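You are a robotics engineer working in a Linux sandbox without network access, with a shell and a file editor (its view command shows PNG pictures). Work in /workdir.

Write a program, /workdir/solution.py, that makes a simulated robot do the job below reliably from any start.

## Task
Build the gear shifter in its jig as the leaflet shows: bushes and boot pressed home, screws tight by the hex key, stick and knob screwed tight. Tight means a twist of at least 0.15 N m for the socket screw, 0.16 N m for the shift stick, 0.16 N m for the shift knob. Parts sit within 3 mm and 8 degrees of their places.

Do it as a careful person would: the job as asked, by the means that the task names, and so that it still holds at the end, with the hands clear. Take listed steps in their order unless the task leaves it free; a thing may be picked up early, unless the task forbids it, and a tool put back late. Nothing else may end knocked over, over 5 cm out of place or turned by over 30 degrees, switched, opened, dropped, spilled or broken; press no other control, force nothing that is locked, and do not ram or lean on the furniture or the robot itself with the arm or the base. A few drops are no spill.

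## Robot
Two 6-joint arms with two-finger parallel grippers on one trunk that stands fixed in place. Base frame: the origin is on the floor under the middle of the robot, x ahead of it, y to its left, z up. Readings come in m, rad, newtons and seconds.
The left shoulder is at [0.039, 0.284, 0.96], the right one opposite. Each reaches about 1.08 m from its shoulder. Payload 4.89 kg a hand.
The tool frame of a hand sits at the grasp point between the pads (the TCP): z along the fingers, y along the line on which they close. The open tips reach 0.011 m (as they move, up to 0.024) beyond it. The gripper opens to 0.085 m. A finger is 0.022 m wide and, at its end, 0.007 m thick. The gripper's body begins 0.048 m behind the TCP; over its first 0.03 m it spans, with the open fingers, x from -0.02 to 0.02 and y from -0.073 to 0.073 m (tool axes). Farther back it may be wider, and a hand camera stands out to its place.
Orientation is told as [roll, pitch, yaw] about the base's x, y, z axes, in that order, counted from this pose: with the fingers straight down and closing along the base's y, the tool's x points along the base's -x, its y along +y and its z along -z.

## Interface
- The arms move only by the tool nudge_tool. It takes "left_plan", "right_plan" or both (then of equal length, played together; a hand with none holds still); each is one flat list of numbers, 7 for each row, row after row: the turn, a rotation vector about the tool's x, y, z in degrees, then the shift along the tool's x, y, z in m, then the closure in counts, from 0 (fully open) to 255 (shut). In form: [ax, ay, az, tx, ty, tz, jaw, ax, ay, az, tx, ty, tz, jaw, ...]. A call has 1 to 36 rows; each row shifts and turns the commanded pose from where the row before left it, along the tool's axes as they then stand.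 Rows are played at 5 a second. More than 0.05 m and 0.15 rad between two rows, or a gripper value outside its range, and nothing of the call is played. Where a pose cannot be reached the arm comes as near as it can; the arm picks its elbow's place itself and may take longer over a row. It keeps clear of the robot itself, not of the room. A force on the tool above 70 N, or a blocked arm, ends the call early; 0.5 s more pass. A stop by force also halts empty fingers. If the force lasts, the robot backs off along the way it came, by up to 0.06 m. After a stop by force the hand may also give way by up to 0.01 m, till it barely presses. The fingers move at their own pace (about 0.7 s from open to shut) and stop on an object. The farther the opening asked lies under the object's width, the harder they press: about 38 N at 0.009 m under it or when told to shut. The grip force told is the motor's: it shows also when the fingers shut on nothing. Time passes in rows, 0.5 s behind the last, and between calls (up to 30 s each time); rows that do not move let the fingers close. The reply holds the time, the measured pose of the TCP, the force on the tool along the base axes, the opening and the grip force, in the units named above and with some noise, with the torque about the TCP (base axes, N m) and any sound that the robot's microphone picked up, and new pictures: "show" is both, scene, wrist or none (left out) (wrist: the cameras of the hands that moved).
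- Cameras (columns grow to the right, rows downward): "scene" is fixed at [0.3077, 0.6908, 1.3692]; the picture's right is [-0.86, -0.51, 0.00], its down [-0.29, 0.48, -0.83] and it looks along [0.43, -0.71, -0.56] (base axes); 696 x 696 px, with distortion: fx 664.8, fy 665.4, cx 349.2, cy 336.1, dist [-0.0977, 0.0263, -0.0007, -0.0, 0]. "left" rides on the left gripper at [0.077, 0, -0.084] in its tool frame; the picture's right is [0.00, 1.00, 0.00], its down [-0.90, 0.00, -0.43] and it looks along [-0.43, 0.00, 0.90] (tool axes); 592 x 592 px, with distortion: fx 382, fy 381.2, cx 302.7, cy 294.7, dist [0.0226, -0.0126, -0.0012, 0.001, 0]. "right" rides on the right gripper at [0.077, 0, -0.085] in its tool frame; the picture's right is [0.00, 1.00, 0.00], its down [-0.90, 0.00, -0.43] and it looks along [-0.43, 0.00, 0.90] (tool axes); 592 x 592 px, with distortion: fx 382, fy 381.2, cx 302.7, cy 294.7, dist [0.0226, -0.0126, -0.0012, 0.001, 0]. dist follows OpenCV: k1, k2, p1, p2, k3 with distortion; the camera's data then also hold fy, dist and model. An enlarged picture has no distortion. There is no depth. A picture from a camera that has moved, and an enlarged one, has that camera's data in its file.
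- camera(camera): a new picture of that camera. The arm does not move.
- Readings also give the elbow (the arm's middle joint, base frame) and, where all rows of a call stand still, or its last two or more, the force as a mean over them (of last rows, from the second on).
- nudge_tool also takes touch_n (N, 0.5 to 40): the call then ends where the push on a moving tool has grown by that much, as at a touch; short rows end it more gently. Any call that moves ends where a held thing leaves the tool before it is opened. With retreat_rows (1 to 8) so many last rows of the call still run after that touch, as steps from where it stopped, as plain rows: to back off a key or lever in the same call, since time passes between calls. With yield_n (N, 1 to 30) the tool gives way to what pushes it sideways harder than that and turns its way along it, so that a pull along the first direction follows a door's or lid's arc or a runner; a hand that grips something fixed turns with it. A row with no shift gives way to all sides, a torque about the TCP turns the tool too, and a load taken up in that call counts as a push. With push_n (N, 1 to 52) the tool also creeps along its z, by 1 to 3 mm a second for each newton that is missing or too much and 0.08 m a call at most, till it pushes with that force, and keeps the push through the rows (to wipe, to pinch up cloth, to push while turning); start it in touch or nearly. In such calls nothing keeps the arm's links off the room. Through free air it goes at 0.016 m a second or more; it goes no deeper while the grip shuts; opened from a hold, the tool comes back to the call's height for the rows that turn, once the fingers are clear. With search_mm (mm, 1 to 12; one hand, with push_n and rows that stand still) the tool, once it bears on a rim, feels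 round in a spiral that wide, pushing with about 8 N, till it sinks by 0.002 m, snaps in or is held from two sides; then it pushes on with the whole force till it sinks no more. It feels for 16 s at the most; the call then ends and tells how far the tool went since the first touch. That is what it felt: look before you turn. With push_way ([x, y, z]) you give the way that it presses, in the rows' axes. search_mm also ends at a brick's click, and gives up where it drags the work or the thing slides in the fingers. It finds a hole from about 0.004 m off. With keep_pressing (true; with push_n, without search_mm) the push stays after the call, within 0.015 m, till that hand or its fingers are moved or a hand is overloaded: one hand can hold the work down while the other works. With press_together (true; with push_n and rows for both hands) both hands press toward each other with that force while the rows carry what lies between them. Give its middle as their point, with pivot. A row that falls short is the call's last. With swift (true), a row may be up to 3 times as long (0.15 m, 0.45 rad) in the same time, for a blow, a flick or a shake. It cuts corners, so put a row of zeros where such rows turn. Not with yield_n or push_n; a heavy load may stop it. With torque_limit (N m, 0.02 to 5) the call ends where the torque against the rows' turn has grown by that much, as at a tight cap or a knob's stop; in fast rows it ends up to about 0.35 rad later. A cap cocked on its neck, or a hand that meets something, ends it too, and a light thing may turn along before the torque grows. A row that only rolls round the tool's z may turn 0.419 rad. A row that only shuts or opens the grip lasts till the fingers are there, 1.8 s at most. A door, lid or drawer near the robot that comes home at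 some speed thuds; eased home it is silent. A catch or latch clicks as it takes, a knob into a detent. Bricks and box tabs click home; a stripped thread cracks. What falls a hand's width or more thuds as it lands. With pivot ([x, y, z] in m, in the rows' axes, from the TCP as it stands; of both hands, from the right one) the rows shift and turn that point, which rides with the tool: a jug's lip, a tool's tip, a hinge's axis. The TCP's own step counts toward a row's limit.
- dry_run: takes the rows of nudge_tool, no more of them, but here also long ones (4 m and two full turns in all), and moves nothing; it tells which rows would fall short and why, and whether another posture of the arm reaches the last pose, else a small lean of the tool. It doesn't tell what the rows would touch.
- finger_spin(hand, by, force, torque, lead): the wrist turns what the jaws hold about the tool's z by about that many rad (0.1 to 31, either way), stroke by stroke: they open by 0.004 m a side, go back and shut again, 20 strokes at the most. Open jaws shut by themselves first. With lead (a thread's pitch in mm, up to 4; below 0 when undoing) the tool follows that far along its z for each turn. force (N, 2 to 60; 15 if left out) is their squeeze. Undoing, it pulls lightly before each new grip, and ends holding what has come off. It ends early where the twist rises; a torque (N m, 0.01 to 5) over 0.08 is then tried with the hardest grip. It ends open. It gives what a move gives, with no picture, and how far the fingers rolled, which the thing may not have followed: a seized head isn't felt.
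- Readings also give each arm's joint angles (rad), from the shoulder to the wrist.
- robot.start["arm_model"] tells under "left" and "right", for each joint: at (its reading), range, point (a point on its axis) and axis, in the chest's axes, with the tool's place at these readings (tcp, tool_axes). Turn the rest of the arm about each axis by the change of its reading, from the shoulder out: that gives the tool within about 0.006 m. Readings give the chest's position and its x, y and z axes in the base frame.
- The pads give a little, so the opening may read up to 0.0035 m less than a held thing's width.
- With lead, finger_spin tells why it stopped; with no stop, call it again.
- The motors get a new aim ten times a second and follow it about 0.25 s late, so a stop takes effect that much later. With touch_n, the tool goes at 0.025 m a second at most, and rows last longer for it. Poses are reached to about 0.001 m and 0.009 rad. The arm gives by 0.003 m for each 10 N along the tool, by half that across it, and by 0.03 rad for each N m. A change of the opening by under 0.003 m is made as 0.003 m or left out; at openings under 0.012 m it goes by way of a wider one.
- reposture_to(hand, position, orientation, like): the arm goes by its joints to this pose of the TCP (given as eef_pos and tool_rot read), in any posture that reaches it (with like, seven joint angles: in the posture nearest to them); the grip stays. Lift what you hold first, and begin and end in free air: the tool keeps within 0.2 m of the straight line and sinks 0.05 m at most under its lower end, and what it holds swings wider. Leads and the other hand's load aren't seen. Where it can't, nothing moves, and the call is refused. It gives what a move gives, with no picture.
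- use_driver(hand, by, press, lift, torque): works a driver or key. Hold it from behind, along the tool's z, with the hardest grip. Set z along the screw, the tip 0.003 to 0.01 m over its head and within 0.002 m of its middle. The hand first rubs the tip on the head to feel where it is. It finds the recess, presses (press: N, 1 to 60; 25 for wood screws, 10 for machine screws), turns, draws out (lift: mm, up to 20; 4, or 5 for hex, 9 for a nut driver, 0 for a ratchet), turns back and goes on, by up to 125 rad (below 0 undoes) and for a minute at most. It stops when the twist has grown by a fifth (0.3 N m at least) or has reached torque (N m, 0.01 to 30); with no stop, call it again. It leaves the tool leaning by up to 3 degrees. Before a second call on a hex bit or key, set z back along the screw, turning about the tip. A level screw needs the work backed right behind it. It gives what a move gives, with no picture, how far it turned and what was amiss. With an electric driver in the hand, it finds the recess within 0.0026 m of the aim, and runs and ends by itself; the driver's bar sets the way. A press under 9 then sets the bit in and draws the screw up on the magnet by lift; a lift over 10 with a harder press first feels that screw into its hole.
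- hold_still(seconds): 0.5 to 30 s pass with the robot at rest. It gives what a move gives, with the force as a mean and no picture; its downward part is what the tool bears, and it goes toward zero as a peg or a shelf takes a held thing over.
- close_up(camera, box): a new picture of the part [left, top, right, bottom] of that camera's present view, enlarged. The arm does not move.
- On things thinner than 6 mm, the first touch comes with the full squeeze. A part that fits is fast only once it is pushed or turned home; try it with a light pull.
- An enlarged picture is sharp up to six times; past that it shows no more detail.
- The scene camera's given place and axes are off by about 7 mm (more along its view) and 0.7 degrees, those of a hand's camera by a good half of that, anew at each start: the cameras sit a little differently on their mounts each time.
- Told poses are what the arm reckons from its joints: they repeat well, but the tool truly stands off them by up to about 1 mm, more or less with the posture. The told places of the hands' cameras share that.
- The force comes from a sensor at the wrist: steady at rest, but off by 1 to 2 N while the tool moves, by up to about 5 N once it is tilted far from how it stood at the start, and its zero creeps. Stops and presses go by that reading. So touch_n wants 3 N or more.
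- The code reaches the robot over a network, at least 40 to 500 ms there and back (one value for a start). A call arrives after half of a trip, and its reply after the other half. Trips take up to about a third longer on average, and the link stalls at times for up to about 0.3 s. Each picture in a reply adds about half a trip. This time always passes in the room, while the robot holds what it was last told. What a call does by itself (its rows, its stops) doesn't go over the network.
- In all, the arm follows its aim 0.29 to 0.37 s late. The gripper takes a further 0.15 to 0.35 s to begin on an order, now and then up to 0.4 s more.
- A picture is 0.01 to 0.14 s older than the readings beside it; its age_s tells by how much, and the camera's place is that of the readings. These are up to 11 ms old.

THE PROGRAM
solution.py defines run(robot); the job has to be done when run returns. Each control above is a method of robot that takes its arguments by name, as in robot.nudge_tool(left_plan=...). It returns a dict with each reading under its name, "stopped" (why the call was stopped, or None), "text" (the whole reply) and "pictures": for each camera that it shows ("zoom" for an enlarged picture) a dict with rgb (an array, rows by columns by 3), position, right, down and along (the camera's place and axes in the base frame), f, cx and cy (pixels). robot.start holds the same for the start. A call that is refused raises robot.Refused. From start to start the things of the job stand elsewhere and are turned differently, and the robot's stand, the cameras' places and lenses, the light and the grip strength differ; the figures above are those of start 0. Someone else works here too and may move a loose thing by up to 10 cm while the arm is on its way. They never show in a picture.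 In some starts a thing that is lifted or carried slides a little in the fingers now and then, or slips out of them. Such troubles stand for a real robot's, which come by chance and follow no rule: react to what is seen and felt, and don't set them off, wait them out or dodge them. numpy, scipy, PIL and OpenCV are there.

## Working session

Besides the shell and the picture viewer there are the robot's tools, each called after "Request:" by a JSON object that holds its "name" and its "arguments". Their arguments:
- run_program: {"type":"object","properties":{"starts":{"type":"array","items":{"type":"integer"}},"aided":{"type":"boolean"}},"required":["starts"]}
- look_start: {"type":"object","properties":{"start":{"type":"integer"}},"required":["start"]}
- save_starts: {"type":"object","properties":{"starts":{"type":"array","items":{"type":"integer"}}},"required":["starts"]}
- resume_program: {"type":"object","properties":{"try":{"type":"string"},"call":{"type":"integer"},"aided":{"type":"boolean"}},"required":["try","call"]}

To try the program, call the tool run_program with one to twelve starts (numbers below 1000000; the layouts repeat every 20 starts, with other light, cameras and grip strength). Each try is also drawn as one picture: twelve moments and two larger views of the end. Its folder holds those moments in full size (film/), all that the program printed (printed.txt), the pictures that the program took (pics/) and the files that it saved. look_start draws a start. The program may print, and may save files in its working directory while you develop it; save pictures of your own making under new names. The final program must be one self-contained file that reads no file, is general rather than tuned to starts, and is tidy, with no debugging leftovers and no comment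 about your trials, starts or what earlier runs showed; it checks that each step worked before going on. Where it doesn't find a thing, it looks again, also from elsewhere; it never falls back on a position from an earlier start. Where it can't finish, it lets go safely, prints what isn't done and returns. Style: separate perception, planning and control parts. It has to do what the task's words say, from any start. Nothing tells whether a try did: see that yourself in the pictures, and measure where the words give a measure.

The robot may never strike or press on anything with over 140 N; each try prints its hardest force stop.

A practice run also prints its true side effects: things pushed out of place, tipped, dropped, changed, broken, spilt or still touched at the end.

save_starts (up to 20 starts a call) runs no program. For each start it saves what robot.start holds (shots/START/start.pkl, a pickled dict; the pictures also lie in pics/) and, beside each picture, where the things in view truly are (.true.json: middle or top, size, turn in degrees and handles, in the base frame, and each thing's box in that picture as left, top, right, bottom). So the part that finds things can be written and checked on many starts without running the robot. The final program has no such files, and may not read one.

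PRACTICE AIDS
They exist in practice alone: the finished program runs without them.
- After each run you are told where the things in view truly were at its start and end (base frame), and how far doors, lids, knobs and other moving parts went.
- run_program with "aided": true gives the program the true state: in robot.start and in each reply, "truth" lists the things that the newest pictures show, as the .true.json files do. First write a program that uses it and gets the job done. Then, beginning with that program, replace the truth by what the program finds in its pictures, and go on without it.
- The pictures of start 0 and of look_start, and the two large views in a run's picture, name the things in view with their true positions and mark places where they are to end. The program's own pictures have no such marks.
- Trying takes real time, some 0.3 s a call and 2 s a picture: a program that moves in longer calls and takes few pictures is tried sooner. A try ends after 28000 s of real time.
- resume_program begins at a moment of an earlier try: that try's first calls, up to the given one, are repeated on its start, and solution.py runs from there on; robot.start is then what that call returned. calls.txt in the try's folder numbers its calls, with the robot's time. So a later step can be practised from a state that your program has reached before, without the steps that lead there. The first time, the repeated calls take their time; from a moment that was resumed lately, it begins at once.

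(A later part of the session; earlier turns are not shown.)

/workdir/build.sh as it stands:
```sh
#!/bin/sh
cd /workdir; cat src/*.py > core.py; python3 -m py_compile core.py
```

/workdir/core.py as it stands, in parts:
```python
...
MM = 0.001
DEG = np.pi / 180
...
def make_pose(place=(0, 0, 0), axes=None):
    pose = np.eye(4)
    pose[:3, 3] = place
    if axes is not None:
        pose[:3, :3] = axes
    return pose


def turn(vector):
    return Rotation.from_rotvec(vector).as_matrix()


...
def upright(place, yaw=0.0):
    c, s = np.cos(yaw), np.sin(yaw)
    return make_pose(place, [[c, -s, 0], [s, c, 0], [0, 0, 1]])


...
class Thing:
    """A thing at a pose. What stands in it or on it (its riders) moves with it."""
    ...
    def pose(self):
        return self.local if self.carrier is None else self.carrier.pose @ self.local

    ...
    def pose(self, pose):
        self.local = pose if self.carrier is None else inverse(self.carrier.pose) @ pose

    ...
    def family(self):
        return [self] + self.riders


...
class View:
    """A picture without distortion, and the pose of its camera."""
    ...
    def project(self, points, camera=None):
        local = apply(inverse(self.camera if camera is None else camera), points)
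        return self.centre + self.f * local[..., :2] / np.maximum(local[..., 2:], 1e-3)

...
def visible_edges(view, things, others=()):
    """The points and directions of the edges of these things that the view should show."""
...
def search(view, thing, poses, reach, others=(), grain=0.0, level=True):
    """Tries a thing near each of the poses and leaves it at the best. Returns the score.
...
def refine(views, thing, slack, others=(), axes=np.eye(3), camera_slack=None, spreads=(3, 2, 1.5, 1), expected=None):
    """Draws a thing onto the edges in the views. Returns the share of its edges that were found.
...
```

```bash
cd /workdir && cat src/20_shapes.py
```

```text
# ======================================================================================
# The shapes of the things
# ======================================================================================


class Solid:
    """A convex piece of a thing: it hides what lies behind it and stands in the hand's way."""

    def __init__(self, corners):
        self.corners = np.asarray(corners, float) * MM
        self.planes = np.unique(ConvexHull(self.corners).equations.round(7), axis=0)
        self.middle = (self.corners.min(0) + self.corners.max(0)) / 2
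        self.radius = np.linalg.norm(self.corners - self.middle, axis=1).max()

    def hides(self, points, eye, growth):
        sight = eye - points
        along = np.clip(((self.middle - points) * sight).sum(1) / (sight * sight).sum(1), 0, 1)
        near = np.linalg.norm(points + along[:, None] * sight - self.middle, axis=1) < self.radius + growth
        if near.any():
            gap = growth - points[near] @ self.planes[:, :3].T - self.planes[:, 3]
            rate = sight[near] @ self.planes[:, :3].T
            crossing = gap / np.where(np.abs(rate) < 1e-12, 1e-12, rate)
            enters = np.where(rate <= -1e-12, crossing, 0).max(1)
            leaves = np.where(rate > -1e-12, crossing, 1).min(1)
            near[near] = enters < leaves
        return near


def ring_points(radius, z, count, x=0.0, y=0.0):
    angle = (np.arange(count) + 0.5) * 2 * np.pi / count
    return np.stack([x + radius * np.cos(angle), y + radius * np.sin(angle), np.full(count, float(z))], 1)


def box_corners(xs, ys, zs):
    return np.array([(x, y, z) for x in xs for y in ys for z in zs], float)


class Shape:
    """The edges that a camera sees of a thing, and the solids that it fills. Built in mm."""

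    SPACING = 1.6

    def __init__(self, paint):
        self.paint = paint
        self.solids, self.cones, self.pebbles = [], [], []
        self.edges = np.zeros((0, 7))

    def add_edges(self, points, tangents, sunk):
        """Each row: a point, its edge's direction, and how deep it lies in a hole."""
        rows = np.column_stack([points * MM, tangents, np.full(len(points), sunk * MM)])
        self.edges = np.vstack([self.edges, rows])
        return self

    def circle(self, radius, z, x=0.0, y=0.0, sunk=0.0):
        count = int(np.clip(2 * np.pi * radius / self.SPACING, 14, 44))
        return self.add_edges(ring_points(radius, z, count, x, y), np.cross(UP, ring_points(1, 0, count)), sunk)

    def line(self, start, end, sunk=0.0):
        start, way = np.array(start, float), np.subtract(end, start)
        count = int(np.clip(np.linalg.norm(way) / self.SPACING, 6, 20))
        share = (np.arange(count)[:, None] + 0.5) / count
        return self.add_edges(start + share * way, np.tile(unit(way), (count, 1)), sunk)

    def rectangle(self, half_x, half_y, z, corner, x=0.0, y=0.0, sunk=0.0):
        for side in (-1, 1):
            self.line((x - half_x + corner, y + side * half_y, z), (x + half_x - corner, y + side * half_y, z), sunk)
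            self.line((x + side * half_x, y - half_y + corner, z), (x + side * half_x, y + half_y - corner, z), sunk)
        return self

    def hole(self, radius, z, x=0.0, y=0.0, chamfer=1.0):
        self.circle(radius + chamfer, z, x, y)
        return self.circle(radius, z - chamfer, x, y, sunk=chamfer) if chamfer else self

    def slab(self, half_x, half_y, low, high, corner, x=0.0, y=0.0, chamfer=0.0, foot=True):
        arcs = ring_points(corner, 0, 12)
        plan = arcs + np.sign(arcs) * [half_x - corner, half_y - corner, 0] + [x, y, 0]
        self.solids.append(Solid(np.vstack([plan + low * UP, plan + high * UP])))
        self.rectangle(half_x, half_y, high - chamfer, corner, x, y)
        if chamfer:
            self.rectangle(half_x - chamfer, half_y - chamfer, high, corner, x, y)
        return self.rectangle(half_x, half_y, low, corner, x, y) if foot else self

    def lathe(self, *profile, foot=True):
        """A round body from its outline of (radius, height), going up."""
        for radius, z in profile[0 if foot else 1:]:
            self.circle(radius, z)
        for (r0, z0), (r1, z1) in zip(profile, profile[1:]):
            if z1 - z0 > 2:
                self.cones.append(np.array([r0, z0, r1, z1]) * MM)
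            if z1 > z0:
                self.solids.append(Solid(np.vstack([ring_points(r0, z0, 16), ring_points(r1, z1, 16)])))
        return self

    def pebble(self, radius, z, core=(0, 0, 0)):
        """A ball, or with a core a box with rounded edges."""
        self.pebbles.append((radius * MM, z * MM * UP, np.array(core) * MM))
        skin = np.vstack([ring_points(np.cos(a), np.sin(a), 12) for a in np.linspace(-1.3, 1.3, 6)])
        self.solids.append(Solid(skin * radius + np.sign(skin) * core + z * UP))
        return self

    def six_holes(self, z, screw_radius):
        for x, y in PIN_PLACES:
            self.hole(4.2, z, x, y)
        for x, y in SCREW_PLACES:
            self.hole(screw_radius, z, x, y)
        return self

    def corners(self):
        return np.vstack([solid.corners for solid in self.solids])

    def middle(self):
        return (self.corners.min(0) + self.corners.max(0)) / 2

    def height(self):
        return self.corners[:, 2].max()

    def outline(self, eye):
        """The fixed edges and the silhouettes as they are from the eye, in the thing's axes."""
        rows = [self.edges]
        for r0, z0, r1, z1 in self.cones:
            cosine = (r0 + (eye[2] - z0) * (r1 - r0) / (z1 - z0)) / max(np.hypot(eye[0], eye[1]), 1e-9)
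            share = np.linspace(0.1, 0.9, int(np.clip((z1 - z0) / (self.SPACING * MM), 3, 20)))[:, None]
            for side in (-1, 1) if abs(cosine) < 1 else ():
                angle = np.arctan2(eye[1], eye[0]) + side * np.arccos(cosine)
                out = np.array([np.cos(angle), np.sin(angle), 0])
                way = out * (r1 - r0) + UP * (z1 - z0)
                rows.append(np.hstack([out * r0 + UP * z0 + share * way, 0 * share + unit(way), 0 * share]))
        for radius, middle, core in self.pebbles:
            sight = unit(eye - middle)
            across = unit(np.cross(sight, [1, 0.01, 0.02]))
            out = ring_points(1, 0, 40)[:, :2] @ [across, np.cross(sight, across)]
            centres = middle + np.sign(out) * core
            sights = eye - centres
            sine = radius / np.linalg.norm(sights, axis=1, keepdims=True)
            sights = unit(sights)
            out = unit(out - sights * (out * sights).sum(1, keepdims=True))
            rim = centres + radius * (out * np.sqrt(1 - sine ** 2) + sights * sine)
            rows.append(np.hstack([rim, np.cross(out, sights), 0 * sine]))
            share = np.linspace(0.05, 0.95, 20)[:, None]
            for start, way in zip(rim, np.roll(rim, -1, axis=0) - rim):
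                if np.linalg.norm(way) > 20 * MM:
                    rows.append(np.hstack([start + share * way, 0 * share + unit(way), 0 * share]))
        return np.vstack(rows)


PIN_PLACES = ((-32, 0), (32, 0))
SCREW_PLACES = ((-32, -17), (32, 17), (-32, 17), (32, -17))
BUSH_PLACES = ((-66, 0), (66, 0))
BENCH_HEIGHT = 0.74
JIG_HEIGHT = 42 * MM      # from the bench to the top of the base, which is the jig's origin
HOLDER_HEIGHT = 34 * MM   # the same for the wooden holder


def jig_shape():
    shape = Shape("steel blue").slab(122, 66, -42, -34, 8, foot=False)
    shape.solids += [Solid(box_corners((-55, 55), (-50, 50), (-34, -26))),
                     Solid(box_corners((-96, 96), (-22, 22), (-34, -26)))]
    shape.slab(85, 40, -34, -22, 14, chamfer=1, foot=False).slab(42, 28, -22, 0, 7, chamfer=0.8, foot=False)
    shape.six_holes(0, 4.1).hole(18.2, 0).rectangle(6.35, 3.85, -5, 0.5, sunk=5)
    for x, y in BUSH_PLACES:
        shape.hole(9.1, -22, x, y)
    for x, y, z in box_corners((-110, 110), (-54, 54), (-28.5,)):
        shape.circle(2, z, x, y)
    return shape


def lever_shape():
    shape = Shape("metal").slab(6, 3.5, 0, 19, 0.3).pebble(13, 30)
    for x, y, _ in box_corners((-6, 6), (-3.5, 3.5), (0,)):
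        shape.line((x, y, 1), (x, y, 18))
    return shape.lathe((7, 41), (7, 88.2), (6.3, 89), (4.8, 89), (4.8, 99.2), (3, 101), foot=False)


SHAPES = {
    "jig": jig_shape(),
    "holder": Shape("wood").slab(120, 82, -34, 0, 8, x=-42.5, y=6).rectangle(6.5, 4, 0, 0.5, x=-130.5, y=60),
    "pin": Shape("metal").lathe((3, 0), (4, 1.3), (4, 44.7), (3, 46)),
    "bush": Shape("yellow").lathe((8, 0), (9, 1.5), (9, 11), (13, 11), (13, 20.2), (12.2, 21)).hole(4, 21, chamfer=0),
    "cup": Shape("white").lathe((18, 0), (18, 15)).hole(13.85, 15, chamfer=0),
    "lever": lever_shape(),
    "cap": Shape("blue").lathe((18, 0), (18, 14.2), (17.2, 15)).hole(7.5, 15, chamfer=0),
    "ring": Shape("brass").lathe((17, 0), (17, 5.3), (16.3, 6)).hole(7.5, 6, chamfer=0.7),
    "collar": Shape("red").slab(42, 28, 0, 31, 7, chamfer=0.8).six_holes(31, 4.4).hole(18.5, 31),
    "plate": Shape("metal").slab(42, 28, 0, 8, 7, chamfer=0.8).six_holes(8, 4.4)
                           .lathe((15, 8), (15, 12.8), (13.8, 14)).hole(10, 14, chamfer=0),
    "screw": Shape("black").lathe((3, 0), (3.9, 1), (3.9, 45), (6.5, 45), (6.5, 52.4), (5.9, 53)),
    "boot": Shape("black").lathe((21, 0), (21, 9), (17, 12.5), (18.5, 15), (12.5, 17.5), (14.5, 21), (10.5, 25))
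                          .hole(7.6, 25, chamfer=0),
    "stick": Shape("black").lathe((13, 0), (13, 20), (9, 28), (9, 72), (4.8, 72), (4.8, 83), (4, 84)),
    "knob": Shape("white").pebble(24, 22),
    "key": Shape("orange").lathe((3.2, 0), (3.2, 121)).pebble(7, 132, core=(35, 2, 4)),
    "leaflet": Shape("white"),
}
SHAPES["leaflet"].solids += [
    Solid(box_corners((x, 200), (-260, 260), (0, 1.5 * x + 15))) for x in range(0, 200, 10)]

# What stands in the holder, and where its foot is in the holder's axes.
HOLDER_STOCK = (
    ("pin", (-137.5, 4, -30)), ("pin", (-102.5, 4, -30)), ("bush", (-127.5, -48, -11)), ("bush", (-77.5, -48, -11)),
    ("screw", (-52.5, 0, -30)), ("screw", (-17.5, 0, -30)), ("screw", (17.5, 0, -30)), ("screw", (52.5, 0, -30)),
    ("ring", (12.5, -48, 8)), ("stick", (-72.5, 60, 0)), ("knob", (-12.5, 58, 0)), ("key", (45.5, 60, -30)),
)
LOOSE_KINDS = ("collar", "cap", "cup", "boot", "plate", "lever")


class Thing:
    """A thing at a pose. What stands in it or on it (its riders) moves with it."""

    def __init__(self, kind, pose):
        self.kind, self.shape = kind, SHAPES[kind]
        self.local, self.carrier, self.riders = pose, None, []

    @property
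    def pose(self):
        return self.local if self.carrier is None else self.carrier.pose @ self.local

    @pose.setter
    def pose(self, pose):
        self.local = pose if self.carrier is None else inverse(self.carrier.pose) @ pose

    @property
    def middle(self):
        return apply(self.pose, self.shape.middle)

    def ride_on(self, carrier):
        pose = self.pose
        if self.carrier is not None:
            self.carrier.riders.remove(self)
        self.carrier = carrier
        if carrier is not None:
            carrier.riders.append(self)
        self.pose = pose

    def family(self):
        return [self] + self.riders


def stocked_holder(pose):
    holder = Thing("holder", pose)
    for kind, place in HOLDER_STOCK:
        Thing(kind, pose @ upright(np.array(place) * MM)).ride_on(holder)
    return holder


# The gripper, in its tool frame.
CAMERA_MOUNT = make_pose((0.077, 0, -0.0843), turn([0, -25.45 * DEG, 0]) @ turn([0, 0, 90 * DEG]))
FULL_OPENING = 85.1 * MM
PAD_HALF_WIDTH = 11 * MM


def fingertip(opening):
    """How far the fingertips reach beyond the TCP; they swing forward as they close."""
    return np.sqrt(57.5 ** 2 - (opening / MM / 2 - 5.6) ** 2) * MM - 33 * MM


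@functools.lru_cache(maxsize=64)
def gripper_blocks(opening_mm):
    """The gripper as blocks of eight corners each, in mm; the first four are the fingers."""
    inner, tip = opening_mm / 2, fingertip(opening_mm * MM) / MM

    def prism(half_x, *plan):
        return np.array([(x, y, z) for x in (-half_x, half_x) for y, z in plan], float)

    elbow = -72 - opening_mm / 4
    fingers = [prism(11, (inner, tip - 38), (inner, tip), (inner + 7.5, tip - 38), (inner + 7.5, tip)),
               prism(11, (inner + 7, tip - 40), (inner + 7, tip - 7), (inner + 14.5, tip - 40), (inner + 14.5, tip - 7))]
    links = [prism(14, (inner + 2, tip - 56), (inner + 2, tip - 38), (inner + 33, tip - 62), (inner + 33, tip - 47)),
             prism(13, (52, elbow - 6), (inner + 18, tip - 52), (72, elbow - 4), (inner + 33, tip - 50)),
             prism(20, (7, -86), (inner + 2, tip - 44), (20, -90), (inner + 18, tip - 50))]
    body = [prism(17, (-42, -90), (-20, -49), (42, -90), (20, -49)),
            box_corners((-36, 36), (-36, 36), (-200, -96)), box_corners((-58, 58), (-58, 58), (-290, -195)),
            box_corners((-56, -30), (-18, 18), (-128, -82)), box_corners((62, 100), (-16, 16), (-122, -82))]
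    return [block * (1, side, 1) for block in fingers + links for side in (-1, 1)] + body


@functools.lru_cache(maxsize=64)
def gripper_solids(opening_mm):
    """The parts of the gripper that its own camera may have in view."""
    return [Solid(block) for block in gripper_blocks(opening_mm)[:11]]


@functools.lru_cache(maxsize=64)
def gripper_skin(opening_mm):
    """Points all over the gripper, the closer together the nearer they are to the tips."""
    points = []
    for number, block in enumerate(gripper_blocks(opening_mm)):
        spacing = 5 if number < 4 else 10 if block[:, 2].max() > -90 else 30
        grid = block.reshape(2, 2, 2, 3)
        skin = np.ones((1, 1, 1), bool)
        for axis in range(3):
            count = int(np.linalg.norm(np.diff(grid, axis=axis), axis=-1).max() / spacing) + 2
            share = np.linspace(0, 1, count).reshape([-1 if a == axis else 1 for a in range(4)])
            grid = np.take(grid, [0], axis) * (1 - share) + np.take(grid, [1], axis) * share
            skin = skin & (share[..., 0] > 0) & (share[..., 0] < 1)
        points.append(grid[~skin])
    return np.vstack(points) * MM
```

```bash
cd /workdir && cat src/30_perception.py && cat devlib.py
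```

```text
# ======================================================================================
# Perception
# ======================================================================================


class View:
    """A picture without distortion, and the pose of its camera."""

    def __init__(self, picture, correction=np.eye(4), hand=None, opening=FULL_OPENING):
        left, _, right = np.linalg.svd(np.column_stack([picture[key] for key in ("right", "down", "along")]))
        self.told = make_pose(picture["position"], left @ right)
        self.correction, self.hand, self.opening = correction, hand, opening
        self.f, self.centre = float(picture["f"]), np.array([picture["cx"], picture["cy"]], float)
        self.rgb = np.ascontiguousarray(picture["rgb"], np.uint8)
        if picture.get("dist") is not None:
            lens = np.array([[self.f, 0, self.centre[0]], [0, self.f, self.centre[1]], [0, 0, 1]])
            real = lens.copy()
            real[1, 1] = picture.get("fy", self.f)
            maps = cv2.initUndistortRectifyMap(real, np.array(picture["dist"], float), None, lens,
                                               self.rgb.shape[1::-1], cv2.CV_32FC1)
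            self.rgb = cv2.remap(self.rgb, *maps, cv2.INTER_CUBIC, borderMode=cv2.BORDER_REPLICATE)
        self.size = np.array(self.rgb.shape[1::-1])
        self.fields = {}

    @property
    def camera(self):
        return self.told @ self.correction

    @property
    def tool(self):
        return self.told @ inverse(CAMERA_MOUNT)

    def project(self, points, camera=None):
        local = apply(inverse(self.camera if camera is None else camera), points)
        return self.centre + self.f * local[..., :2] / np.maximum(local[..., 2:], 1e-3)

    def rays(self, pixels):
        flat = (np.asarray(pixels, float) - self.centre) / self.f
        return np.concatenate([flat, np.ones_like(flat[..., :1])], -1) @ self.camera[:3, :3].T

    def on_plane(self, pixels, z):
        rays, eye = self.rays(pixels), self.camera[:3, 3]
        return eye + rays * (z - eye[2]) / np.minimum(rays[..., 2:], -1e-3)

    def pixel_size(self, point):
        return apply(inverse(self.camera), point)[..., 2] / self.f

    def shows(self, pixels, border=3):
        return ((pixels >= border) & (pixels < self.size - border)).all(-1)

    def tones(self):
        """The picture with its dark parts opened up, scaled so that its grain is about 1."""
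        tones = cv2.GaussianBlur(np.sqrt(self.rgb.astype(np.float32) + 8), (0, 0), 0.8)
        grain = np.median(np.linalg.norm(tones[::3, 1::3] - tones[::3, :-1:3], axis=2))
        return tones / np.float32(np.clip(grain, 0.03, 0.2))

    def edge_field(self, shrink):
        """Where there are edges and which way they run, as complex numbers of doubled angle."""
        if shrink not in self.fields:
            tones = cv2.resize(self.tones, None, fx=1 / shrink, fy=1 / shrink, interpolation=cv2.INTER_AREA)
            slope = (cv2.Sobel(tones, -1, 1, 0) + 1j * cv2.Sobel(tones, -1, 0, 1)) / 8
            field = (slope * slope).sum(2)
            field /= np.abs(field) + 9 * shrink
            self.fields[shrink] = (cv2.GaussianBlur(field.real, (0, 0), 0.7)
                                   + 1j * cv2.GaussianBlur(field.imag, (0, 0), 0.7)).astype(np.complex64)
        return self.fields[shrink]

    def cover(self, pose, solids, mask=None):
        """A mask of the pixels that these solids cover."""
        mask = np.zeros(self.rgb.shape[:2], np.uint8) if mask is None else mask
        for solid in solids:
            pixels = np.clip(self.project(apply(pose, solid.corners)), -4000, 4000)
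            cv2.fillConvexPoly(mask, cv2.convexHull(pixels.round().astype(np.int32)), 1)
        return mask

    def fingers(self):
        return gripper_solids(round(self.opening / MM)) if self.hand else []


def visible_edges(view, things, others=()):
    """The points and directions of the edges of these things that the view should show."""
    eye, points, tangents, probes = view.camera[:3, 3], [], [], []
    for thing in things:
        rows = thing.shape.outline(apply(inverse(thing.pose), eye))
        points.append(apply(thing.pose, rows[:, :3]))
        tangents.append(rows[:, 3:6] @ thing.pose[:3, :3].T)
        probes.append(points[-1] + rows[:, 6:] * thing.pose[:3, 2])
    points, tangents, probes = np.vstack(points), np.vstack(tangents), np.vstack(probes)
    seen = np.flatnonzero(view.shows(view.project(points)))
    screens = [(thing.pose, thing.shape.solids, -0.3 * MM) for thing in things]
    screens += [(thing.pose, thing.shape.solids, -0.3 * MM) for thing in others
                if thing not in things and thing.kind != "leaflet"]
    for pose, solids, growth in screens + [(view.tool, view.fingers(), 1.0 * MM)]:
        local, local_eye = apply(inverse(pose), probes[seen]), apply(inverse(pose), eye)
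        hidden = np.zeros(len(seen), bool)
        for solid in solids:
            hidden |= solid.hides(local, local_eye, growth)
        seen = seen[~hidden]
    return points[seen], tangents[seen]


def edge_normals(view, points, tangents):
    pixels = view.project(points)
    return pixels, unit(view.project(points + 0.1 * MM * tangents) - pixels)[:, ::-1] * (-1, 1)


def match_outline(view, thing, reach, others=(), grain=0.0):
    """Slides a thing's outline over the picture. Returns the best score and its shift in pixels."""
    points, tangents = visible_edges(view, thing.family(), others)
    if len(points) < 20:
        return 0.0, np.zeros(2)
    every = len(points) // 300 + 1
    pixels, normals = edge_normals(view, points[::every], tangents[::every])
    size = view.pixel_size(thing.middle)
    shrink = int(np.clip(max(grain, reach / 30) / size, 1, 6))
    field, span = view.edge_field(shrink), int(np.clip(reach / size / shrink, 1, 60))
    field = np.pad(field, span + 1)
    total = np.zeros((2 * span + 1, 2 * span + 1), np.complex64)
    weights = ((normals[:, 0] - 1j * normals[:, 1]) ** 2).astype(np.complex64)
    for (u, v), weight in zip(((pixels + 0.5) / shrink + 0.5).round().astype(int), weights):
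        total += weight * field[v:v + 2 * span + 1, u:u + 2 * span + 1]
    v, u = np.unravel_index(total.real.argmax(), total.shape)
    return total.real[v, u] / (len(pixels) + 15), (np.array([u, v]) - span) * shrink


def search(view, thing, poses, reach, others=(), grain=0.0, level=True):
    """Tries a thing near each of the poses and leaves it at the best. Returns the score.

    With level it slides on its own height, else across the line of sight.
    """
    best_score, best_pose = -1.0, thing.pose
    for pose in poses:
        thing.pose = pose
        score, shift = match_outline(view, thing, reach, others, grain)
        if score > best_score:
            middle = thing.middle
            if level:
                way = view.on_plane(view.project(middle) + shift, middle[2]) - middle
            else:
                way = view.camera[:3, :2] @ shift * view.pixel_size(middle)
            best_score, best_pose = score, shifted(pose, way)
    thing.pose = best_pose
    return best_score


def nearest_edges(view, points, tangents, spread):
    """For each model point the picture's edge beside it: pixel, normal, and trust from 0 to 1."""
    pixels, normals = edge_normals(view, points, tangents)
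    steps = np.linspace(-3 * spread, 3 * spread, int(24 * min(spread, 2)) + 1)

    def tones(offset):
        where = (pixels[:, None] + normals[:, None] * (steps[:, None] + offset)).astype(np.float32)
        return cv2.remap(view.tones, where[..., 0], where[..., 1], cv2.INTER_CUBIC, borderMode=cv2.BORDER_REPLICATE)

    slope = np.linalg.norm(tones(0.5) - tones(-0.5), axis=2)
    peak = np.zeros(slope.shape, bool)
    peak[:, 1:-1] = (slope[:, 1:-1] >= slope[:, :-2]) & (slope[:, 1:-1] > slope[:, 2:])
    trust = peak * np.tanh(slope / 5) ** 2 * np.exp(-0.5 * (steps / spread) ** 2)
    return pixels + normals * steps[trust.argmax(1), None], normals, trust.max(1)


def refine(views, thing, slack, others=(), axes=np.eye(3), camera_slack=None, spreads=(3, 2, 1.5, 1), expected=None):
    """Draws a thing onto the edges in the views. Returns the share of its edges that were found.

    slack tells how far it may be from the expected pose: three shifts in mm and three turns in
    degrees, along the given axes. With camera_slack the views' common correction is fitted too.
    """
    origin = thing.pose if expected is None else expected
    pivot = apply(origin, thing.shape.middle)
    scale = np.tile([MM] * 3 + [DEG] * 3, 2) * np.maximum(np.append(slack, camera_slack or [0] * 6), 1e-6)
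    count = 12 if camera_slack else 6

    def placed(x):
        x = x * scale
        return shifted(turned_about(origin, pivot, axes @ x[3:6]), axes @ x[:3])

    def corrected(x):
        return make_pose(x[6:9] * scale[6:9], turn(x[9:] * scale[9:]))

    def state(pose, correction):
        change = np.append(axes.T @ (apply(pose, thing.shape.middle) - pivot),
                           axes.T @ turn_vector(pose[:3, :3] @ origin[:3, :3].T))
        return np.concatenate([change, correction[:3, 3], turn_vector(correction[:3, :3])]) / scale

    x, support = state(thing.pose, views[0].correction), 0.0
    for spread in spreads:
        findings = []
        for view in views:
            points, tangents = visible_edges(view, thing.family(), others)
            if len(points) >= 8:
                findings.append((view, apply(inverse(thing.pose), points), *nearest_edges(view, points, tangents, spread),
                                 np.maximum(view.pixel_size(points) / (0.15 * MM), 0.3) ** -1))
        if not findings:
            return 0.0
        trust = np.concatenate([finding[4] for finding in findings])
        sharpness = np.minimum(np.concatenate([finding[5] for finding in findings]), 1.0)

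        def misses(x):
            pose = placed(x)
            return np.concatenate([
                ((view.project(apply(pose, local), view.told @ corrected(x) if camera_slack else None) - pixels)
                 * normals).sum(1) for view, local, pixels, normals, _, _ in findings])

        miss = misses(x)
        slopes = np.column_stack([(misses(x + 0.01 * step) - miss) / 0.01 for step in np.eye(12)[:count]])
        change = np.zeros(count)
        for _ in range(4):
            left = miss + slopes @ change
            weight = trust * sharpness ** 0 / (1 + (2 * left / spread) ** 2) / max(spread, 1) ** 2
            change = -np.linalg.solve(slopes.T @ (slopes * weight[:, None]) + np.eye(count),
                                      slopes.T @ (weight * miss) + x[:count])
        x[:count] += change
        thing.pose, support = placed(x), trust.sum() / (len(trust) + 10)
        for view in views if camera_slack else ():
            view.correction = corrected(x)
    return support


import numpy as np, os, sys
from scipy.spatial.transform import Rotation as Rot
R0=np.diag([-1.,1,-1])
def Rof(rpy): return Rot.from_euler('xyz',rpy).as_matrix()@R0
def goto(robot,st,hand,p,R,jaw=0,show='none',**kw):
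    p=np.array(p,float)
    p0=np.array(st[hand+'_eef_pos']);Rc=Rof(st[hand+'_tool_rot'])
    rv=Rot.from_matrix(Rc.T@R).as_rotvec()
    n=int(max(1,np.ceil(np.linalg.norm(p-p0)/0.04),np.ceil(np.linalg.norm(rv)/0.14)))
    rows=[];Rk=Rc
    for i in range(n):
        rows+=list(np.degrees(rv/n))+list(Rk.T@(p-p0)/n)+[jaw]
        Rk=Rk@Rot.from_rotvec(rv/n).as_matrix()
    r=robot.nudge_tool(**{hand+'_plan':[float(x) for x in rows]},show=show,**kw)
    print('goto',p.round(4),r[hand+'_eef_pos'],r[hand+'_tool_rot'],r['stopped'])
    return r
def proj(pic,P):
    d=np.array(P)-pic['position']
    z=d@pic['along']
    return pic['cx']+pic['f']*(d@pic['right'])/z, pic['cy']+pic['f']*(d@pic['down'])/z, z
def zoom(robot,st,cam,P,size):
    pic=st['pictures'][cam]
    u,v,z=proj(pic,P); h=pic['f']*size/z/2
    W=pic['rgb'].shape[0]
    return robot.close_up(camera=cam,box=[int(max(0,u-h)),int(max(0,v-h)),int(min(W,u+h)),int(min(W,v+h))])
CAM=np.array([0.077,0,-0.0845]); AL=np.array([-0.4315,0,0.9021])
def look(robot,st,hand,P,dist,rpy):
    R=Rof(rpy)
    p=np.array(P)-R@(CAM+AL*dist)
    return goto(robot,st,hand,p,R,show='wrist')
import pickle,time
class Rec:
    def __init__(s,robot): s.r=robot; s.log=[]; s.start=robot.start; s.Refused=robot.Refused
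    def __getattr__(s,n):
        def f(**kw):
            t=time.time(); r=getattr(s.r,n)(**kw)
            q=dict(r); q['pictures']={c:{k:v for k,v in p.items() if k!='rgb'} for c,p in r.get('pictures',{}).items()}
            s.log.append((n,kw,q,time.time()-t)); pickle.dump(s.log,open('log.pkl','wb')); return r
        return f
def quiet():
    sys.stdout=open('log.txt','w',buffering=1)
def lean(psi,theta,flip=False):
    R=Rot.from_euler('z',psi).as_matrix()@Rot.from_euler('y',-theta).as_matrix()@R0
    return R@np.diag([-1.,-1,1]) if flip else R
def lookR(robot,st,hand,P,dist,R):
    return goto(robot,st,hand,np.array(P)-R@(CAM+AL*dist),R,show='wrist')
```

View /workdir/start0/pics/000_scene.png

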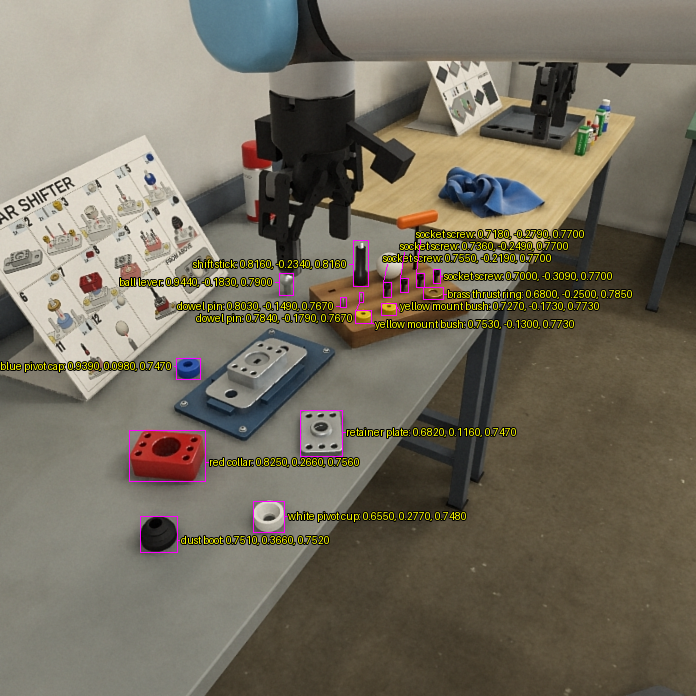

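```bash
cd /workdir && cat solution.py && cat showtruth.py && cat montage.py && ls runs/* | head -80 && python3 showtruth.py 0 && cat start0/pics/000_left.json && python3 -c "
import pickle
s=pickle.load(open('shots/0/start.pkl','rb'))
print(s.keys()); print({k:(v if k!='rgb' else v.shape) for k,v in s['pictures']['left'].items()}); print(s['arm_model'])"
```

```text
import sys; sys.path.insert(0,'/workdir')
from devlib import *
def run(robot):
    quiet(); robot=Rec(robot); print(time.time())
    st=robot.start
    T={t['name']:t for t in st['truth']}
    if T['ball lever']['tilt']>10:
        st=goto(robot,st,'right',[0.72,-0.25,1.08],lean(0,-0.2),show='wrist')
        st=goto(robot,st,'left',[0.72,0.25,1.08],lean(0,-0.2),show='wrist')
        st=goto(robot,st,'right',[0.5,-0.4,1.08],lean(0,0))
        P=T['ball lever']['centre']
        for psi,th in((0,-0.1),(1.2,0.1),(-1.2,0.1)):
            st=lookR(robot,st,'left',P,0.24,lean(psi,th)); zoom(robot,st,'left',P,0.14)
    else:
        K=np.array([0.821,-0.408,0.83])
        for psi,th in((0,0.7),(1.0,0.7),(-1.2,0.5),(0,-0.3)):
            st=lookR(robot,st,'right',K,0.25,lean(psi,th)); zoom(robot,st,'right',K,0.16)
        K=np.array([0.85,-0.32,0.80])
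        for psi,th in((0,0.8),(1.0,0.5)):
            st=lookR(robot,st,'right',K,0.25,lean(psi,th)); zoom(robot,st,'right',K,0.14)
        K=np.array([0.88,-0.24,0.77])
        st=lookR(robot,st,'right',K,0.25,lean(0,0.2)); zoom(robot,st,'right',K,0.1)
        st=goto(robot,st,'right',[0.62,-0.1,1.0],lean(0,0))
        st=goto(robot,st,'left',[0.62,0.16,1.0],lean(-np.pi/2,1.1),show='wrist')
        st=goto(robot,st,'right',[0.62,-0.1,1.0],lean(np.pi/2,0)); robot.camera(camera='left')
        st=robot.nudge_tool(right_plan=[0,0,0,0,0,0,230],show='wrist'); robot.camera(camera='left')
    print(time.time())
import json,sys
for s in map(int,sys.argv[1:]):
    print('== start',s)
    seen={}
    for c in ('scene','left','right'):
        d=json.load(open(f'shots/{s}/pics/000_{c}.true.json'))
        for k in d:
            if k not in('time_s','things'): print(k,d[k])
        for t in d['things']:
            key=(t['name'],tuple(t['centre']) if 'centre' in t else None)
            seen.setdefault(key,t)
    for k in sorted(seen,key=str):
        t=dict(seen[k]); t.pop('box',None)
        print(t)
import sys,glob
from PIL import Image, ImageDraw
# usage: montage.py out cols size files...
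out,cols,size=sys.argv[1],int(sys.argv[2]),int(sys.argv[3]); fs=sys.argv[4:]
rows=(len(fs)+cols-1)//cols
im=Image.new('RGB',(cols*size,rows*size))
for i,f in enumerate(fs):
    a=Image.open(f).convert('RGB'); a.thumbnail((size,size),Image.LANCZOS)
    if max(a.size)<size: k=size/max(a.size); a=a.resize((int(a.size[0]*k),int(a.size[1]*k)),Image.LANCZOS)
    ImageDraw.Draw(a).text((3,3),f.split('/')[-1],fill=(255,0,255))
    im.paste(a,((i%cols)*size,(i//cols)*size))
im.save(out)
runs/002_start2:
calls.txt
film
film.png
pics
printed.txt
solution.py

runs/003_start2:
calls.txt
film
film.png
pics
printed.txt
solution.py

runs/004_start2:
calls.txt
film
film.png
log.pkl
log.txt
pics
printed.txt
solution.py

runs/005_start13:
calls.txt
film
film.png
log.pkl
log.txt
pics
printed.txt
solution.py

runs/005_start15:
calls.txt
film
film.png
log.pkl
log.txt
pics
printed.txt
solution.py

runs/005_start2:
calls.txt
film
film.png
log.pkl
log.txt
pics
printed.txt
solution.py
== start 0
{'name': 'ball lever', 'centre': [0.944, -0.183, 0.79], 'size': [0.026, 0.026, 0.101], 'yaw': 89.0, 'tilt': 0, 'foot_top_z': [0.74, 0.841]}
{'name': 'blue pivot cap', 'centre': [0.939, 0.098, 0.747], 'size': [0.036, 0.036, 0.015], 'yaw': -174.0, 'tilt': 0, 'foot_top_z': [0.74, 0.755]}
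{'name': 'brass thrust ring', 'centre': [0.68, -0.25, 0.785], 'size': [0.034, 0.034, 0.006], 'yaw': -121.0, 'tilt': 0, 'foot_top_z': [0.782, 0.788]}
{'name': 'dowel pin', 'centre': [0.784, -0.179, 0.767], 'size': [0.008, 0.008, 0.046], 'yaw': -121.0, 'tilt': 0, 'foot_top_z': [0.744, 0.79]}
{'name': 'dowel pin', 'centre': [0.803, -0.149, 0.767], 'size': [0.008, 0.008, 0.046], 'yaw': -121.0, 'tilt': 0, 'foot_top_z': [0.744, 0.79]}
{'name': 'dust boot', 'centre': [0.751, 0.366, 0.752], 'size': [0.042, 0.042, 0.025], 'yaw': -142.0, 'tilt': 0, 'foot_top_z': [0.74, 0.765]}
{'name': 'red collar', 'centre': [0.825, 0.266, 0.756], 'size': [0.084, 0.056, 0.031], 'yaw': 24.0, 'tilt': 0, 'foot_top_z': [0.74, 0.771]}
{'name': 'retainer plate', 'centre': [0.682, 0.116, 0.747], 'size': [0.084, 0.056, 0.014], 'yaw': 123.0, 'tilt': 0, 'foot_top_z': [0.74, 0.754]}
{'name': 'shift stick', 'centre': [0.816, -0.234, 0.816], 'size': [0.026, 0.026, 0.084], 'yaw': -121.0, 'tilt': 0, 'foot_top_z': [0.774, 0.858]}
{'name': 'socket screw', 'centre': [0.7, -0.309, 0.77], 'size': [0.013, 0.013, 0.053], 'yaw': -121.0, 'tilt': 0, 'foot_top_z': [0.744, 0.797]}
{'name': 'socket screw', 'centre': [0.718, -0.279, 0.77], 'size': [0.013, 0.013, 0.053], 'yaw': -121.0, 'tilt': 0, 'foot_top_z': [0.744, 0.797]}
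{'name': 'socket screw', 'centre': [0.736, -0.249, 0.77], 'size': [0.013, 0.013, 0.053], 'yaw': -121.0, 'tilt': 0, 'foot_top_z': [0.744, 0.797]}
{'name': 'socket screw', 'centre': [0.755, -0.219, 0.77], 'size': [0.013, 0.013, 0.053], 'yaw': -121.0, 'tilt': 0, 'foot_top_z': [0.744, 0.797]}
{'name': 'white pivot cup', 'centre': [0.655, 0.277, 0.748], 'size': [0.036, 0.036, 0.015], 'yaw': 120.0, 'tilt': 0, 'foot_top_z': [0.74, 0.755]}
{'name': 'yellow mount bush', 'centre': [0.727, -0.173, 0.773], 'size': [0.026, 0.026, 0.021], 'yaw': -121.0, 'tilt': 0, 'foot_top_z': [0.763, 0.784]}
{'name': 'yellow mount bush', 'centre': [0.753, -0.13, 0.773], 'size': [0.026, 0.026, 0.021], 'yaw': -121.0, 'tilt': 0, 'foot_top_z': [0.763, 0.784]}
{"position": [0.5527, 0.1971, 1.162], "right": [0.0004, 1.0, 0.0], "down": [0.9021, -0.0004, 0.4316], "along": [0.4316, -0.0002, -0.9021], "f": 382.0, "cx": 302.7, "cy": 294.7, "fy": 381.2, "dist": [0.0226, -0.0126, -0.0012, 0.001, 0], "model": "radial", "age_s": 0.04}dict_keys(['stopped', 'text', 'time_s', 'left_eef_pos', 'left_tool_rot', 'left_contact_force', 'left_wrist_torque', 'left_opening', 'left_grip_force', 'left_joint angles', 'left_elbow', 'right_eef_pos', 'right_tool_rot', 'right_contact_force', 'right_wrist_torque', 'right_opening', 'right_grip_force', 'right_joint angles', 'right_elbow', 'chest position', 'chest axes', 'pictures', 'arm_model'])
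{'position': array([0.5527, 0.1971, 1.162 ]), 'right': array([4.e-04, 1.e+00, 0.e+00]), 'down': array([ 9.021e-01, -4.000e-04,  4.316e-01]), 'along': array([ 4.316e-01, -2.000e-04, -9.021e-01]), 'f': 382.0, 'cx': 302.7, 'cy': 294.7, 'fy': 381.2, 'dist': array([ 0.0226, -0.0126, -0.0012,  0.001 ,  0.    ]), 'model': 'radial', 'age_s': 0.04, 'rgb': (592, 592, 3)}
{'left': {'at': [0.15324, 0.25691, 0.0, 1.44496, 1.70205, 1.57132, 0.15272], 'range': [[-2.96706, 2.96706], [-1.65806, 1.95477], [0.0, 0.0], [0.03491, 2.86234], [-1.15192, 4.76475], [-2.96706, 2.96706], [-3.05433, 3.05433]], 'point': [[0.06, 0.42, 0.0], [0.0389, 0.2836, 0.0], [0.0389, 0.2836, 0.0], [0.1656, 0.3966, 0.4111], [0.5497, 0.3373, 0.3599], [0.5303, 0.2118, 0.3599], [0.6292, 0.1966, 0.2599]], 'axis': [[0.0, 0.0, -1.0], [0.1526, 0.9883, 0.0], [0.0, 0.0, 0.0], [0.1526, 0.9883, 0.0], [-0.1526, -0.9883, 0.0], [0.9883, -0.1526, 0.0003], [-0.0004, -0.0005, 1.0]], 'slides': [False, False, False, False, False, False, False], 'tcp': [0.6293, 0.1966, 0.1179], 'tool_axes': [[-1.0, 0.0005, -0.0004], [0.0005, 1.0, 0.0005], [0.0004, 0.0005, -1.0]]}, 'right': {'at': [0.01833, -0.03752, 0.0, 1.73259, 1.69524, 1.57045, 0.01815], 'range': [[-2.96706, 2.96706], [-1.65806, 1.95477], [0.0, 0.0], [0.03491, 2.86234], [-1.15192, 4.76475], [-2.96706, 2.96706], [-3.05433, 3.05433]], 'point': [[0.06, -0.42, 0.0], [0.0575, -0.282, 0.0], [0.0575, -0.282, 0.0], [0.044, -0.4133, 0.4247], [0.4329, -0.4062, 0.3761], [0.4305, -0.2792, 0.3761], [0.5305, -0.2773, 0.2761]], 'axis': [[0.0, 0.0, 1.0], [-0.0183, 0.9998, 0.0], [0.0, 0.0, 0.0], [-0.0183, 0.9998, 0.0], [0.0183, -0.9998, 0.0], [-0.9998, -0.0183, -0.0002], [0.0002, 0.0004, -1.0]], 'slides': [False, False, False, False, False, False, False], 'tcp': [0.5306, -0.2772, 0.1341], 'tool_axes':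 [[-1.0, -0.0002, -0.0002], [-0.0002, 1.0, 0.0004], [0.0002, 0.0004, -1.0]]}}
```

```bash
cd /workdir && ls runs/005_start13/pics runs/003_start2/pics | grep png | tr '\n' ' ' && python3 montage.py view/a.png 3 592 shots/0/pics/000_left.png shots/3/pics/000_left.png shots/7/pics/000_left.png shots/0/pics/000_right.png shots/3/pics/000_right.png shots/7/pics/000_right.png
```

```text
000_left.png 000_right.png 000_scene.png 001_left.png 002_zoom.png 003_left.png 005_zoom.png 006_left.png 007_zoom.png 008_left.png 010_zoom.png 011_left.png 012_zoom.png 013_left.png 014_zoom.png 015_left.png 017_zoom.png 018_left.png 019_zoom.png 020_left.png 021_zoom.png 022_left.png 024_zoom.png 025_left.png 026_zoom.png 027_left.png 028_zoom.png 031_right.png 032_zoom.png 033_right.png 034_zoom.png 036_zoom.png 037_zoom.png 038_zoom.png 039_zoom.png 041_right.png 042_zoom.png 043_right.png 045_zoom.png 000_left.png 000_right.png 000_scene.png 001_right.png 002_left.png 005_left.png 006_zoom.png 007_left.png 009_zoom.png 010_left.png 011_zoom.png 
```

View /workdir/view/a.png

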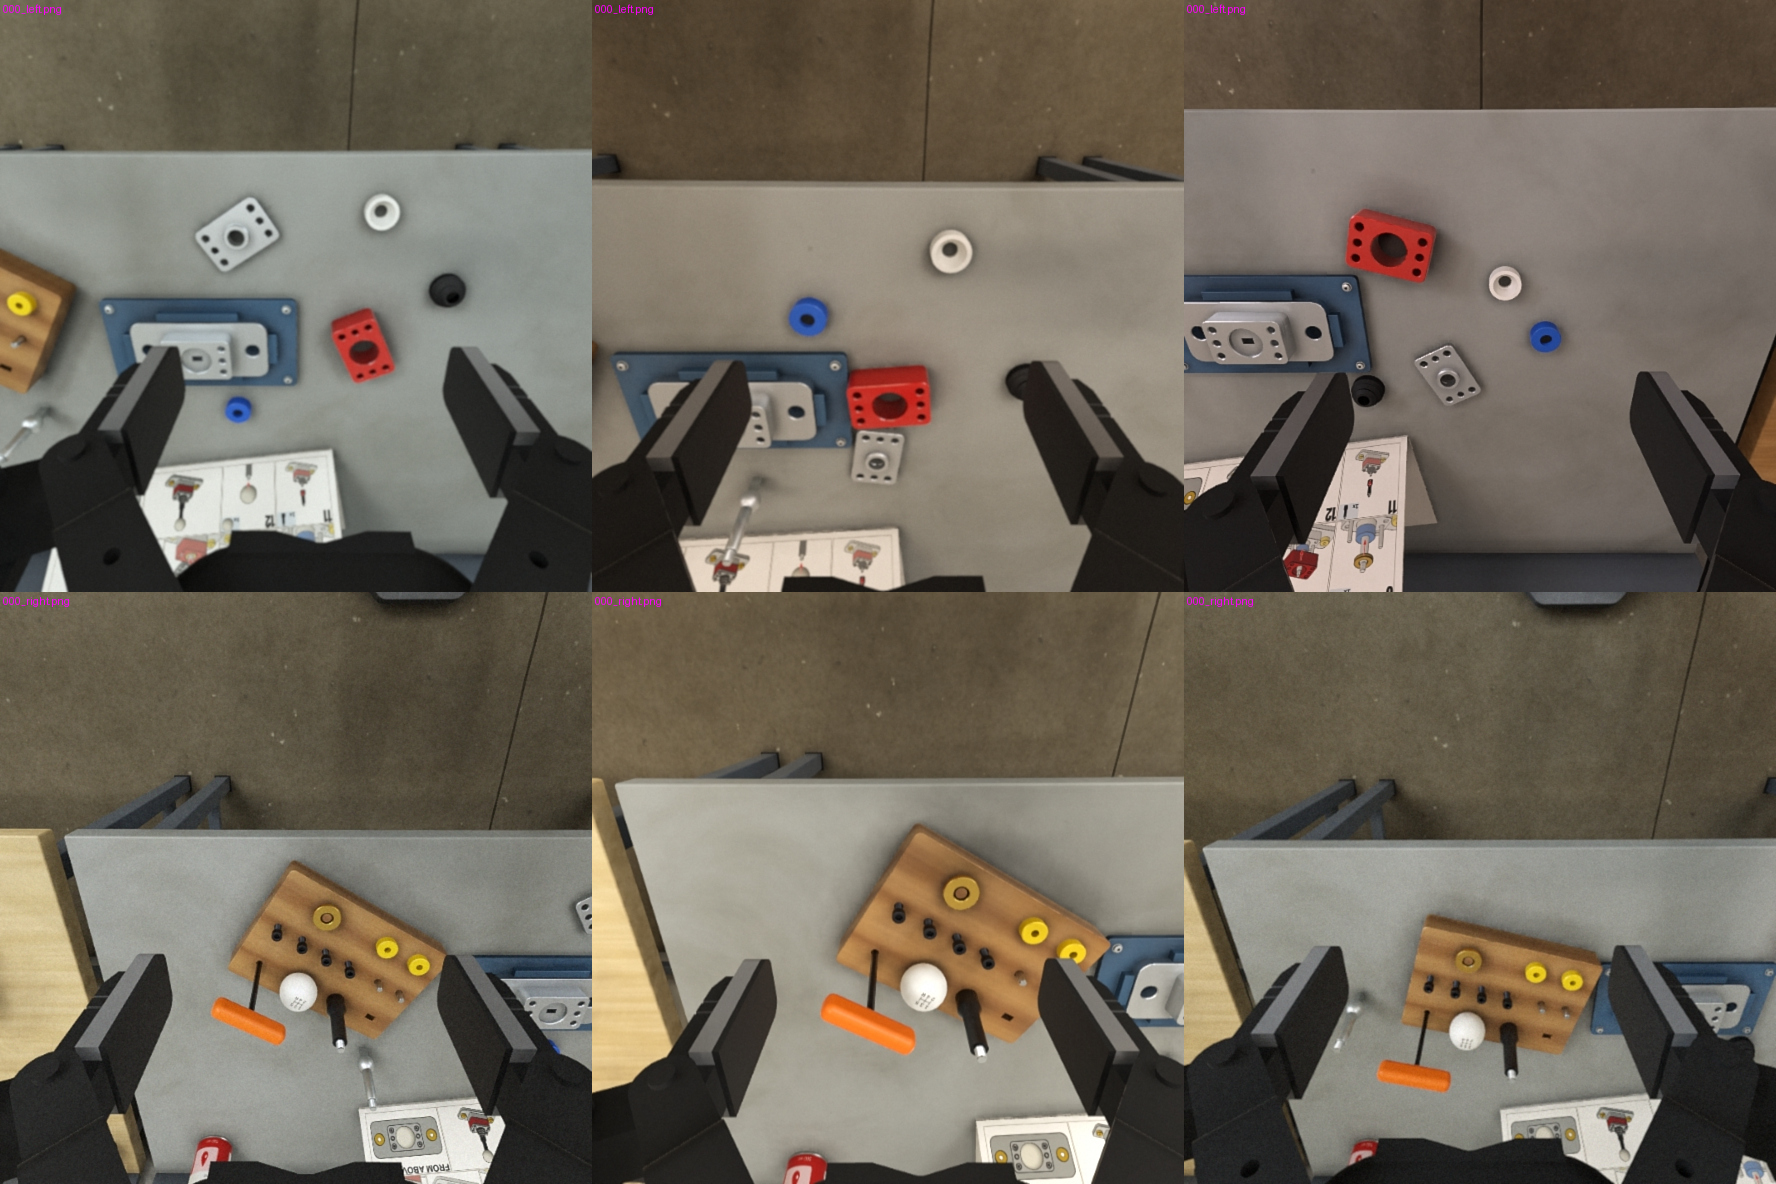

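```bash
cd /workdir && cat > dv.py <<'EOF'
"""dev helpers for offline work"""
import json, pickle, glob, os, time
import numpy as np, cv2
from PIL import Image
import core as C
from core import *
def pic(path):
    path=path[:-4] if path.endswith('.png') else path
    d=json.load(open(path+'.json'))
    d={k:(np.array(v) if isinstance(v,list) else v) for k,v in d.items()}
    d['rgb']=np.array(Image.open(path+'.png').convert('RGB'))
    return d
def draw(view,things,others=(),k=1,col=(0,255,0),img=None):
    if img is None: img=cv2.resize(view.rgb,None,fx=k,fy=k,interpolation=cv2.INTER_CUBIC)
    fam=[t for x in things for t in x.family() if t.kind!='leaflet']
    if fam:
        p,_=visible_edges(view,fam,others)
        for u,v in (view.project(p)+0.5)*k-0.5:
            if 0<=u<img.shape[1]-1 and 0<=v<img.shape[0]-1: img[int(round(v)),int(round(u))]=col
    return img
def sheet(imgs,cols,out='view/a.png'):
    h=max(i.shape[0] for i in imgs); w=max(i.shape[1] for i in imgs)
    rows=(len(imgs)+cols-1)//cols
    S=np.zeros((rows*h,cols*w,3),np.uint8)
    for n,i in enumerate(imgs): S[n//cols*h:n//cols*h+i.shape[0],n%cols*w:n%cols*w+i.shape[1]]=i
    Image.fromarray(S).save(out)
def fmt(pose):
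    r=Rotation.from_matrix(pose[:3,:3]).as_euler('xyz',degrees=True)
    return '(%.1f %.1f %.1f | %.1f %.1f %.1f)'%(*(pose[:3,3]*1000),*r)
NAMES={'ball lever':'lever','blue pivot cap':'cap','brass thrust ring':'ring','dowel pin':'pin','dust boot':'boot','red collar':'collar','retainer plate':'plate','shift stick':'stick','socket screw':'screw','white pivot cup':'cup','yellow mount bush':'bush','shift knob':'knob'}
def truth(s):
    seen={}
    for c in ('scene','left','right'):
        for t in json.load(open(f'shots/{s}/pics/000_{c}.true.json'))['things']:
            seen[(t['name'],tuple(t['centre']))]=t
    out={}
    for t in seen.values(): out.setdefault(NAMES.get(t['name'],t['name']),[]).append(t)
    return out
EOF
cat > t1.py <<'EOF'
from dv import *
T=truth(2)
print({k:(v[0]['centre'],v[0]['yaw']) for k,v in T.items()})
cl=make_pose(np.array([.74,-.82,-.16])*MM,turn(np.array([-.16,.09,.37])*DEG))
cr=make_pose(np.array([-1.43,-1.71,-2.82])*MM,turn(np.array([.36,.13,-.18])*DEG))
imgs=[]
for kind,n,c in (('cup','002',cl),('cap','007',cl),('collar','012',cl),('plate','017',cl),('boot','024',cl),('lever','042',cr)):
    v=View(pic(f'runs/003_start2/pics/{n}_zoom'),c,'left')
    t=T[kind][0]
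    p0=upright([t['centre'][0]+0.004,t['centre'][1]-0.005,0.74],t['yaw']*DEG+0.05)
    th=Thing(kind,p0)
    t0=time.time()
    sc=search(v,th,[p0],0.012,grain=0.5*MM)
    t1=time.time(); a=fmt(th.pose)
    su=refine([v],th,(3,3,0.01,0.01,0.01,5))
    print(kind,round(sc,2),a,round(su,2),fmt(th.pose),t['centre'],t['yaw'],round(t1-t0,3),round(time.time()-t1,3))
    imgs.append(draw(v,[th]))
sheet(imgs,3)
EOF
./build.sh; python3 t1.py
```

```text
{'pin': ([0.836, -0.218, 0.767], -112.0), 'cup': ([0.707, -0.042, 0.748], -115.0), 'cap': ([0.908, 0.409, 0.747], -139.0), 'lever': ([0.738, -0.136, 0.79], -92.0), 'ring': ([0.733, -0.338, 0.785], -112.0), 'collar': ([0.837, 0.257, 0.756], -104.0), 'plate': ([0.684, 0.052, 0.747], -130.0), 'bush': ([0.784, -0.208, 0.773], -112.0), 'screw': ([0.801, -0.295, 0.77], -112.0), 'boot': ([0.743, 0.223, 0.752], -53.0), 'stick': ([0.865, -0.299, 0.816], -112.0)}
cup 0.64 (707.2 -41.8 740.0 | 0.0 0.0 -112.1) 0.77 (707.3 -42.1 740.0 | 0.0 0.0 -112.4) [0.707, -0.042, 0.748] -115.0 0.025 0.008
cap 0.63 (908.6 409.0 740.0 | 0.0 0.0 -136.1) 0.76 (908.6 409.2 740.0 | 0.0 -0.0 -136.2) [0.908, 0.409, 0.747] -139.0 0.01 0.008
collar 0.55 (836.5 257.4 740.0 | 0.0 0.0 -101.1) 0.51 (836.7 257.0 740.0 | -0.0 0.0 -102.0) [0.837, 0.257, 0.756] -104.0 0.012 0.015
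plate 0.52 (684.4 51.9 740.0 | 0.0 0.0 -127.1) 0.52 (684.7 51.8 740.0 | -0.0 -0.0 -128.1) [0.684, 0.052, 0.747] -130.0 0.016 0.019
boot 0.61 (742.5 223.3 740.0 | 0.0 0.0 -50.1) 0.76 (742.8 223.1 740.0 | 0.0 -0.0 -49.8) [0.743, 0.223, 0.752] -53.0 0.011 0.014
lever 0.47 (736.9 -135.6 740.0 | 0.0 0.0 -89.1) 0.72 (737.1 -135.4 740.0 | -0.0 -0.0 -91.5) [0.738, -0.136, 0.79] -92.0 0.014 0.012
```

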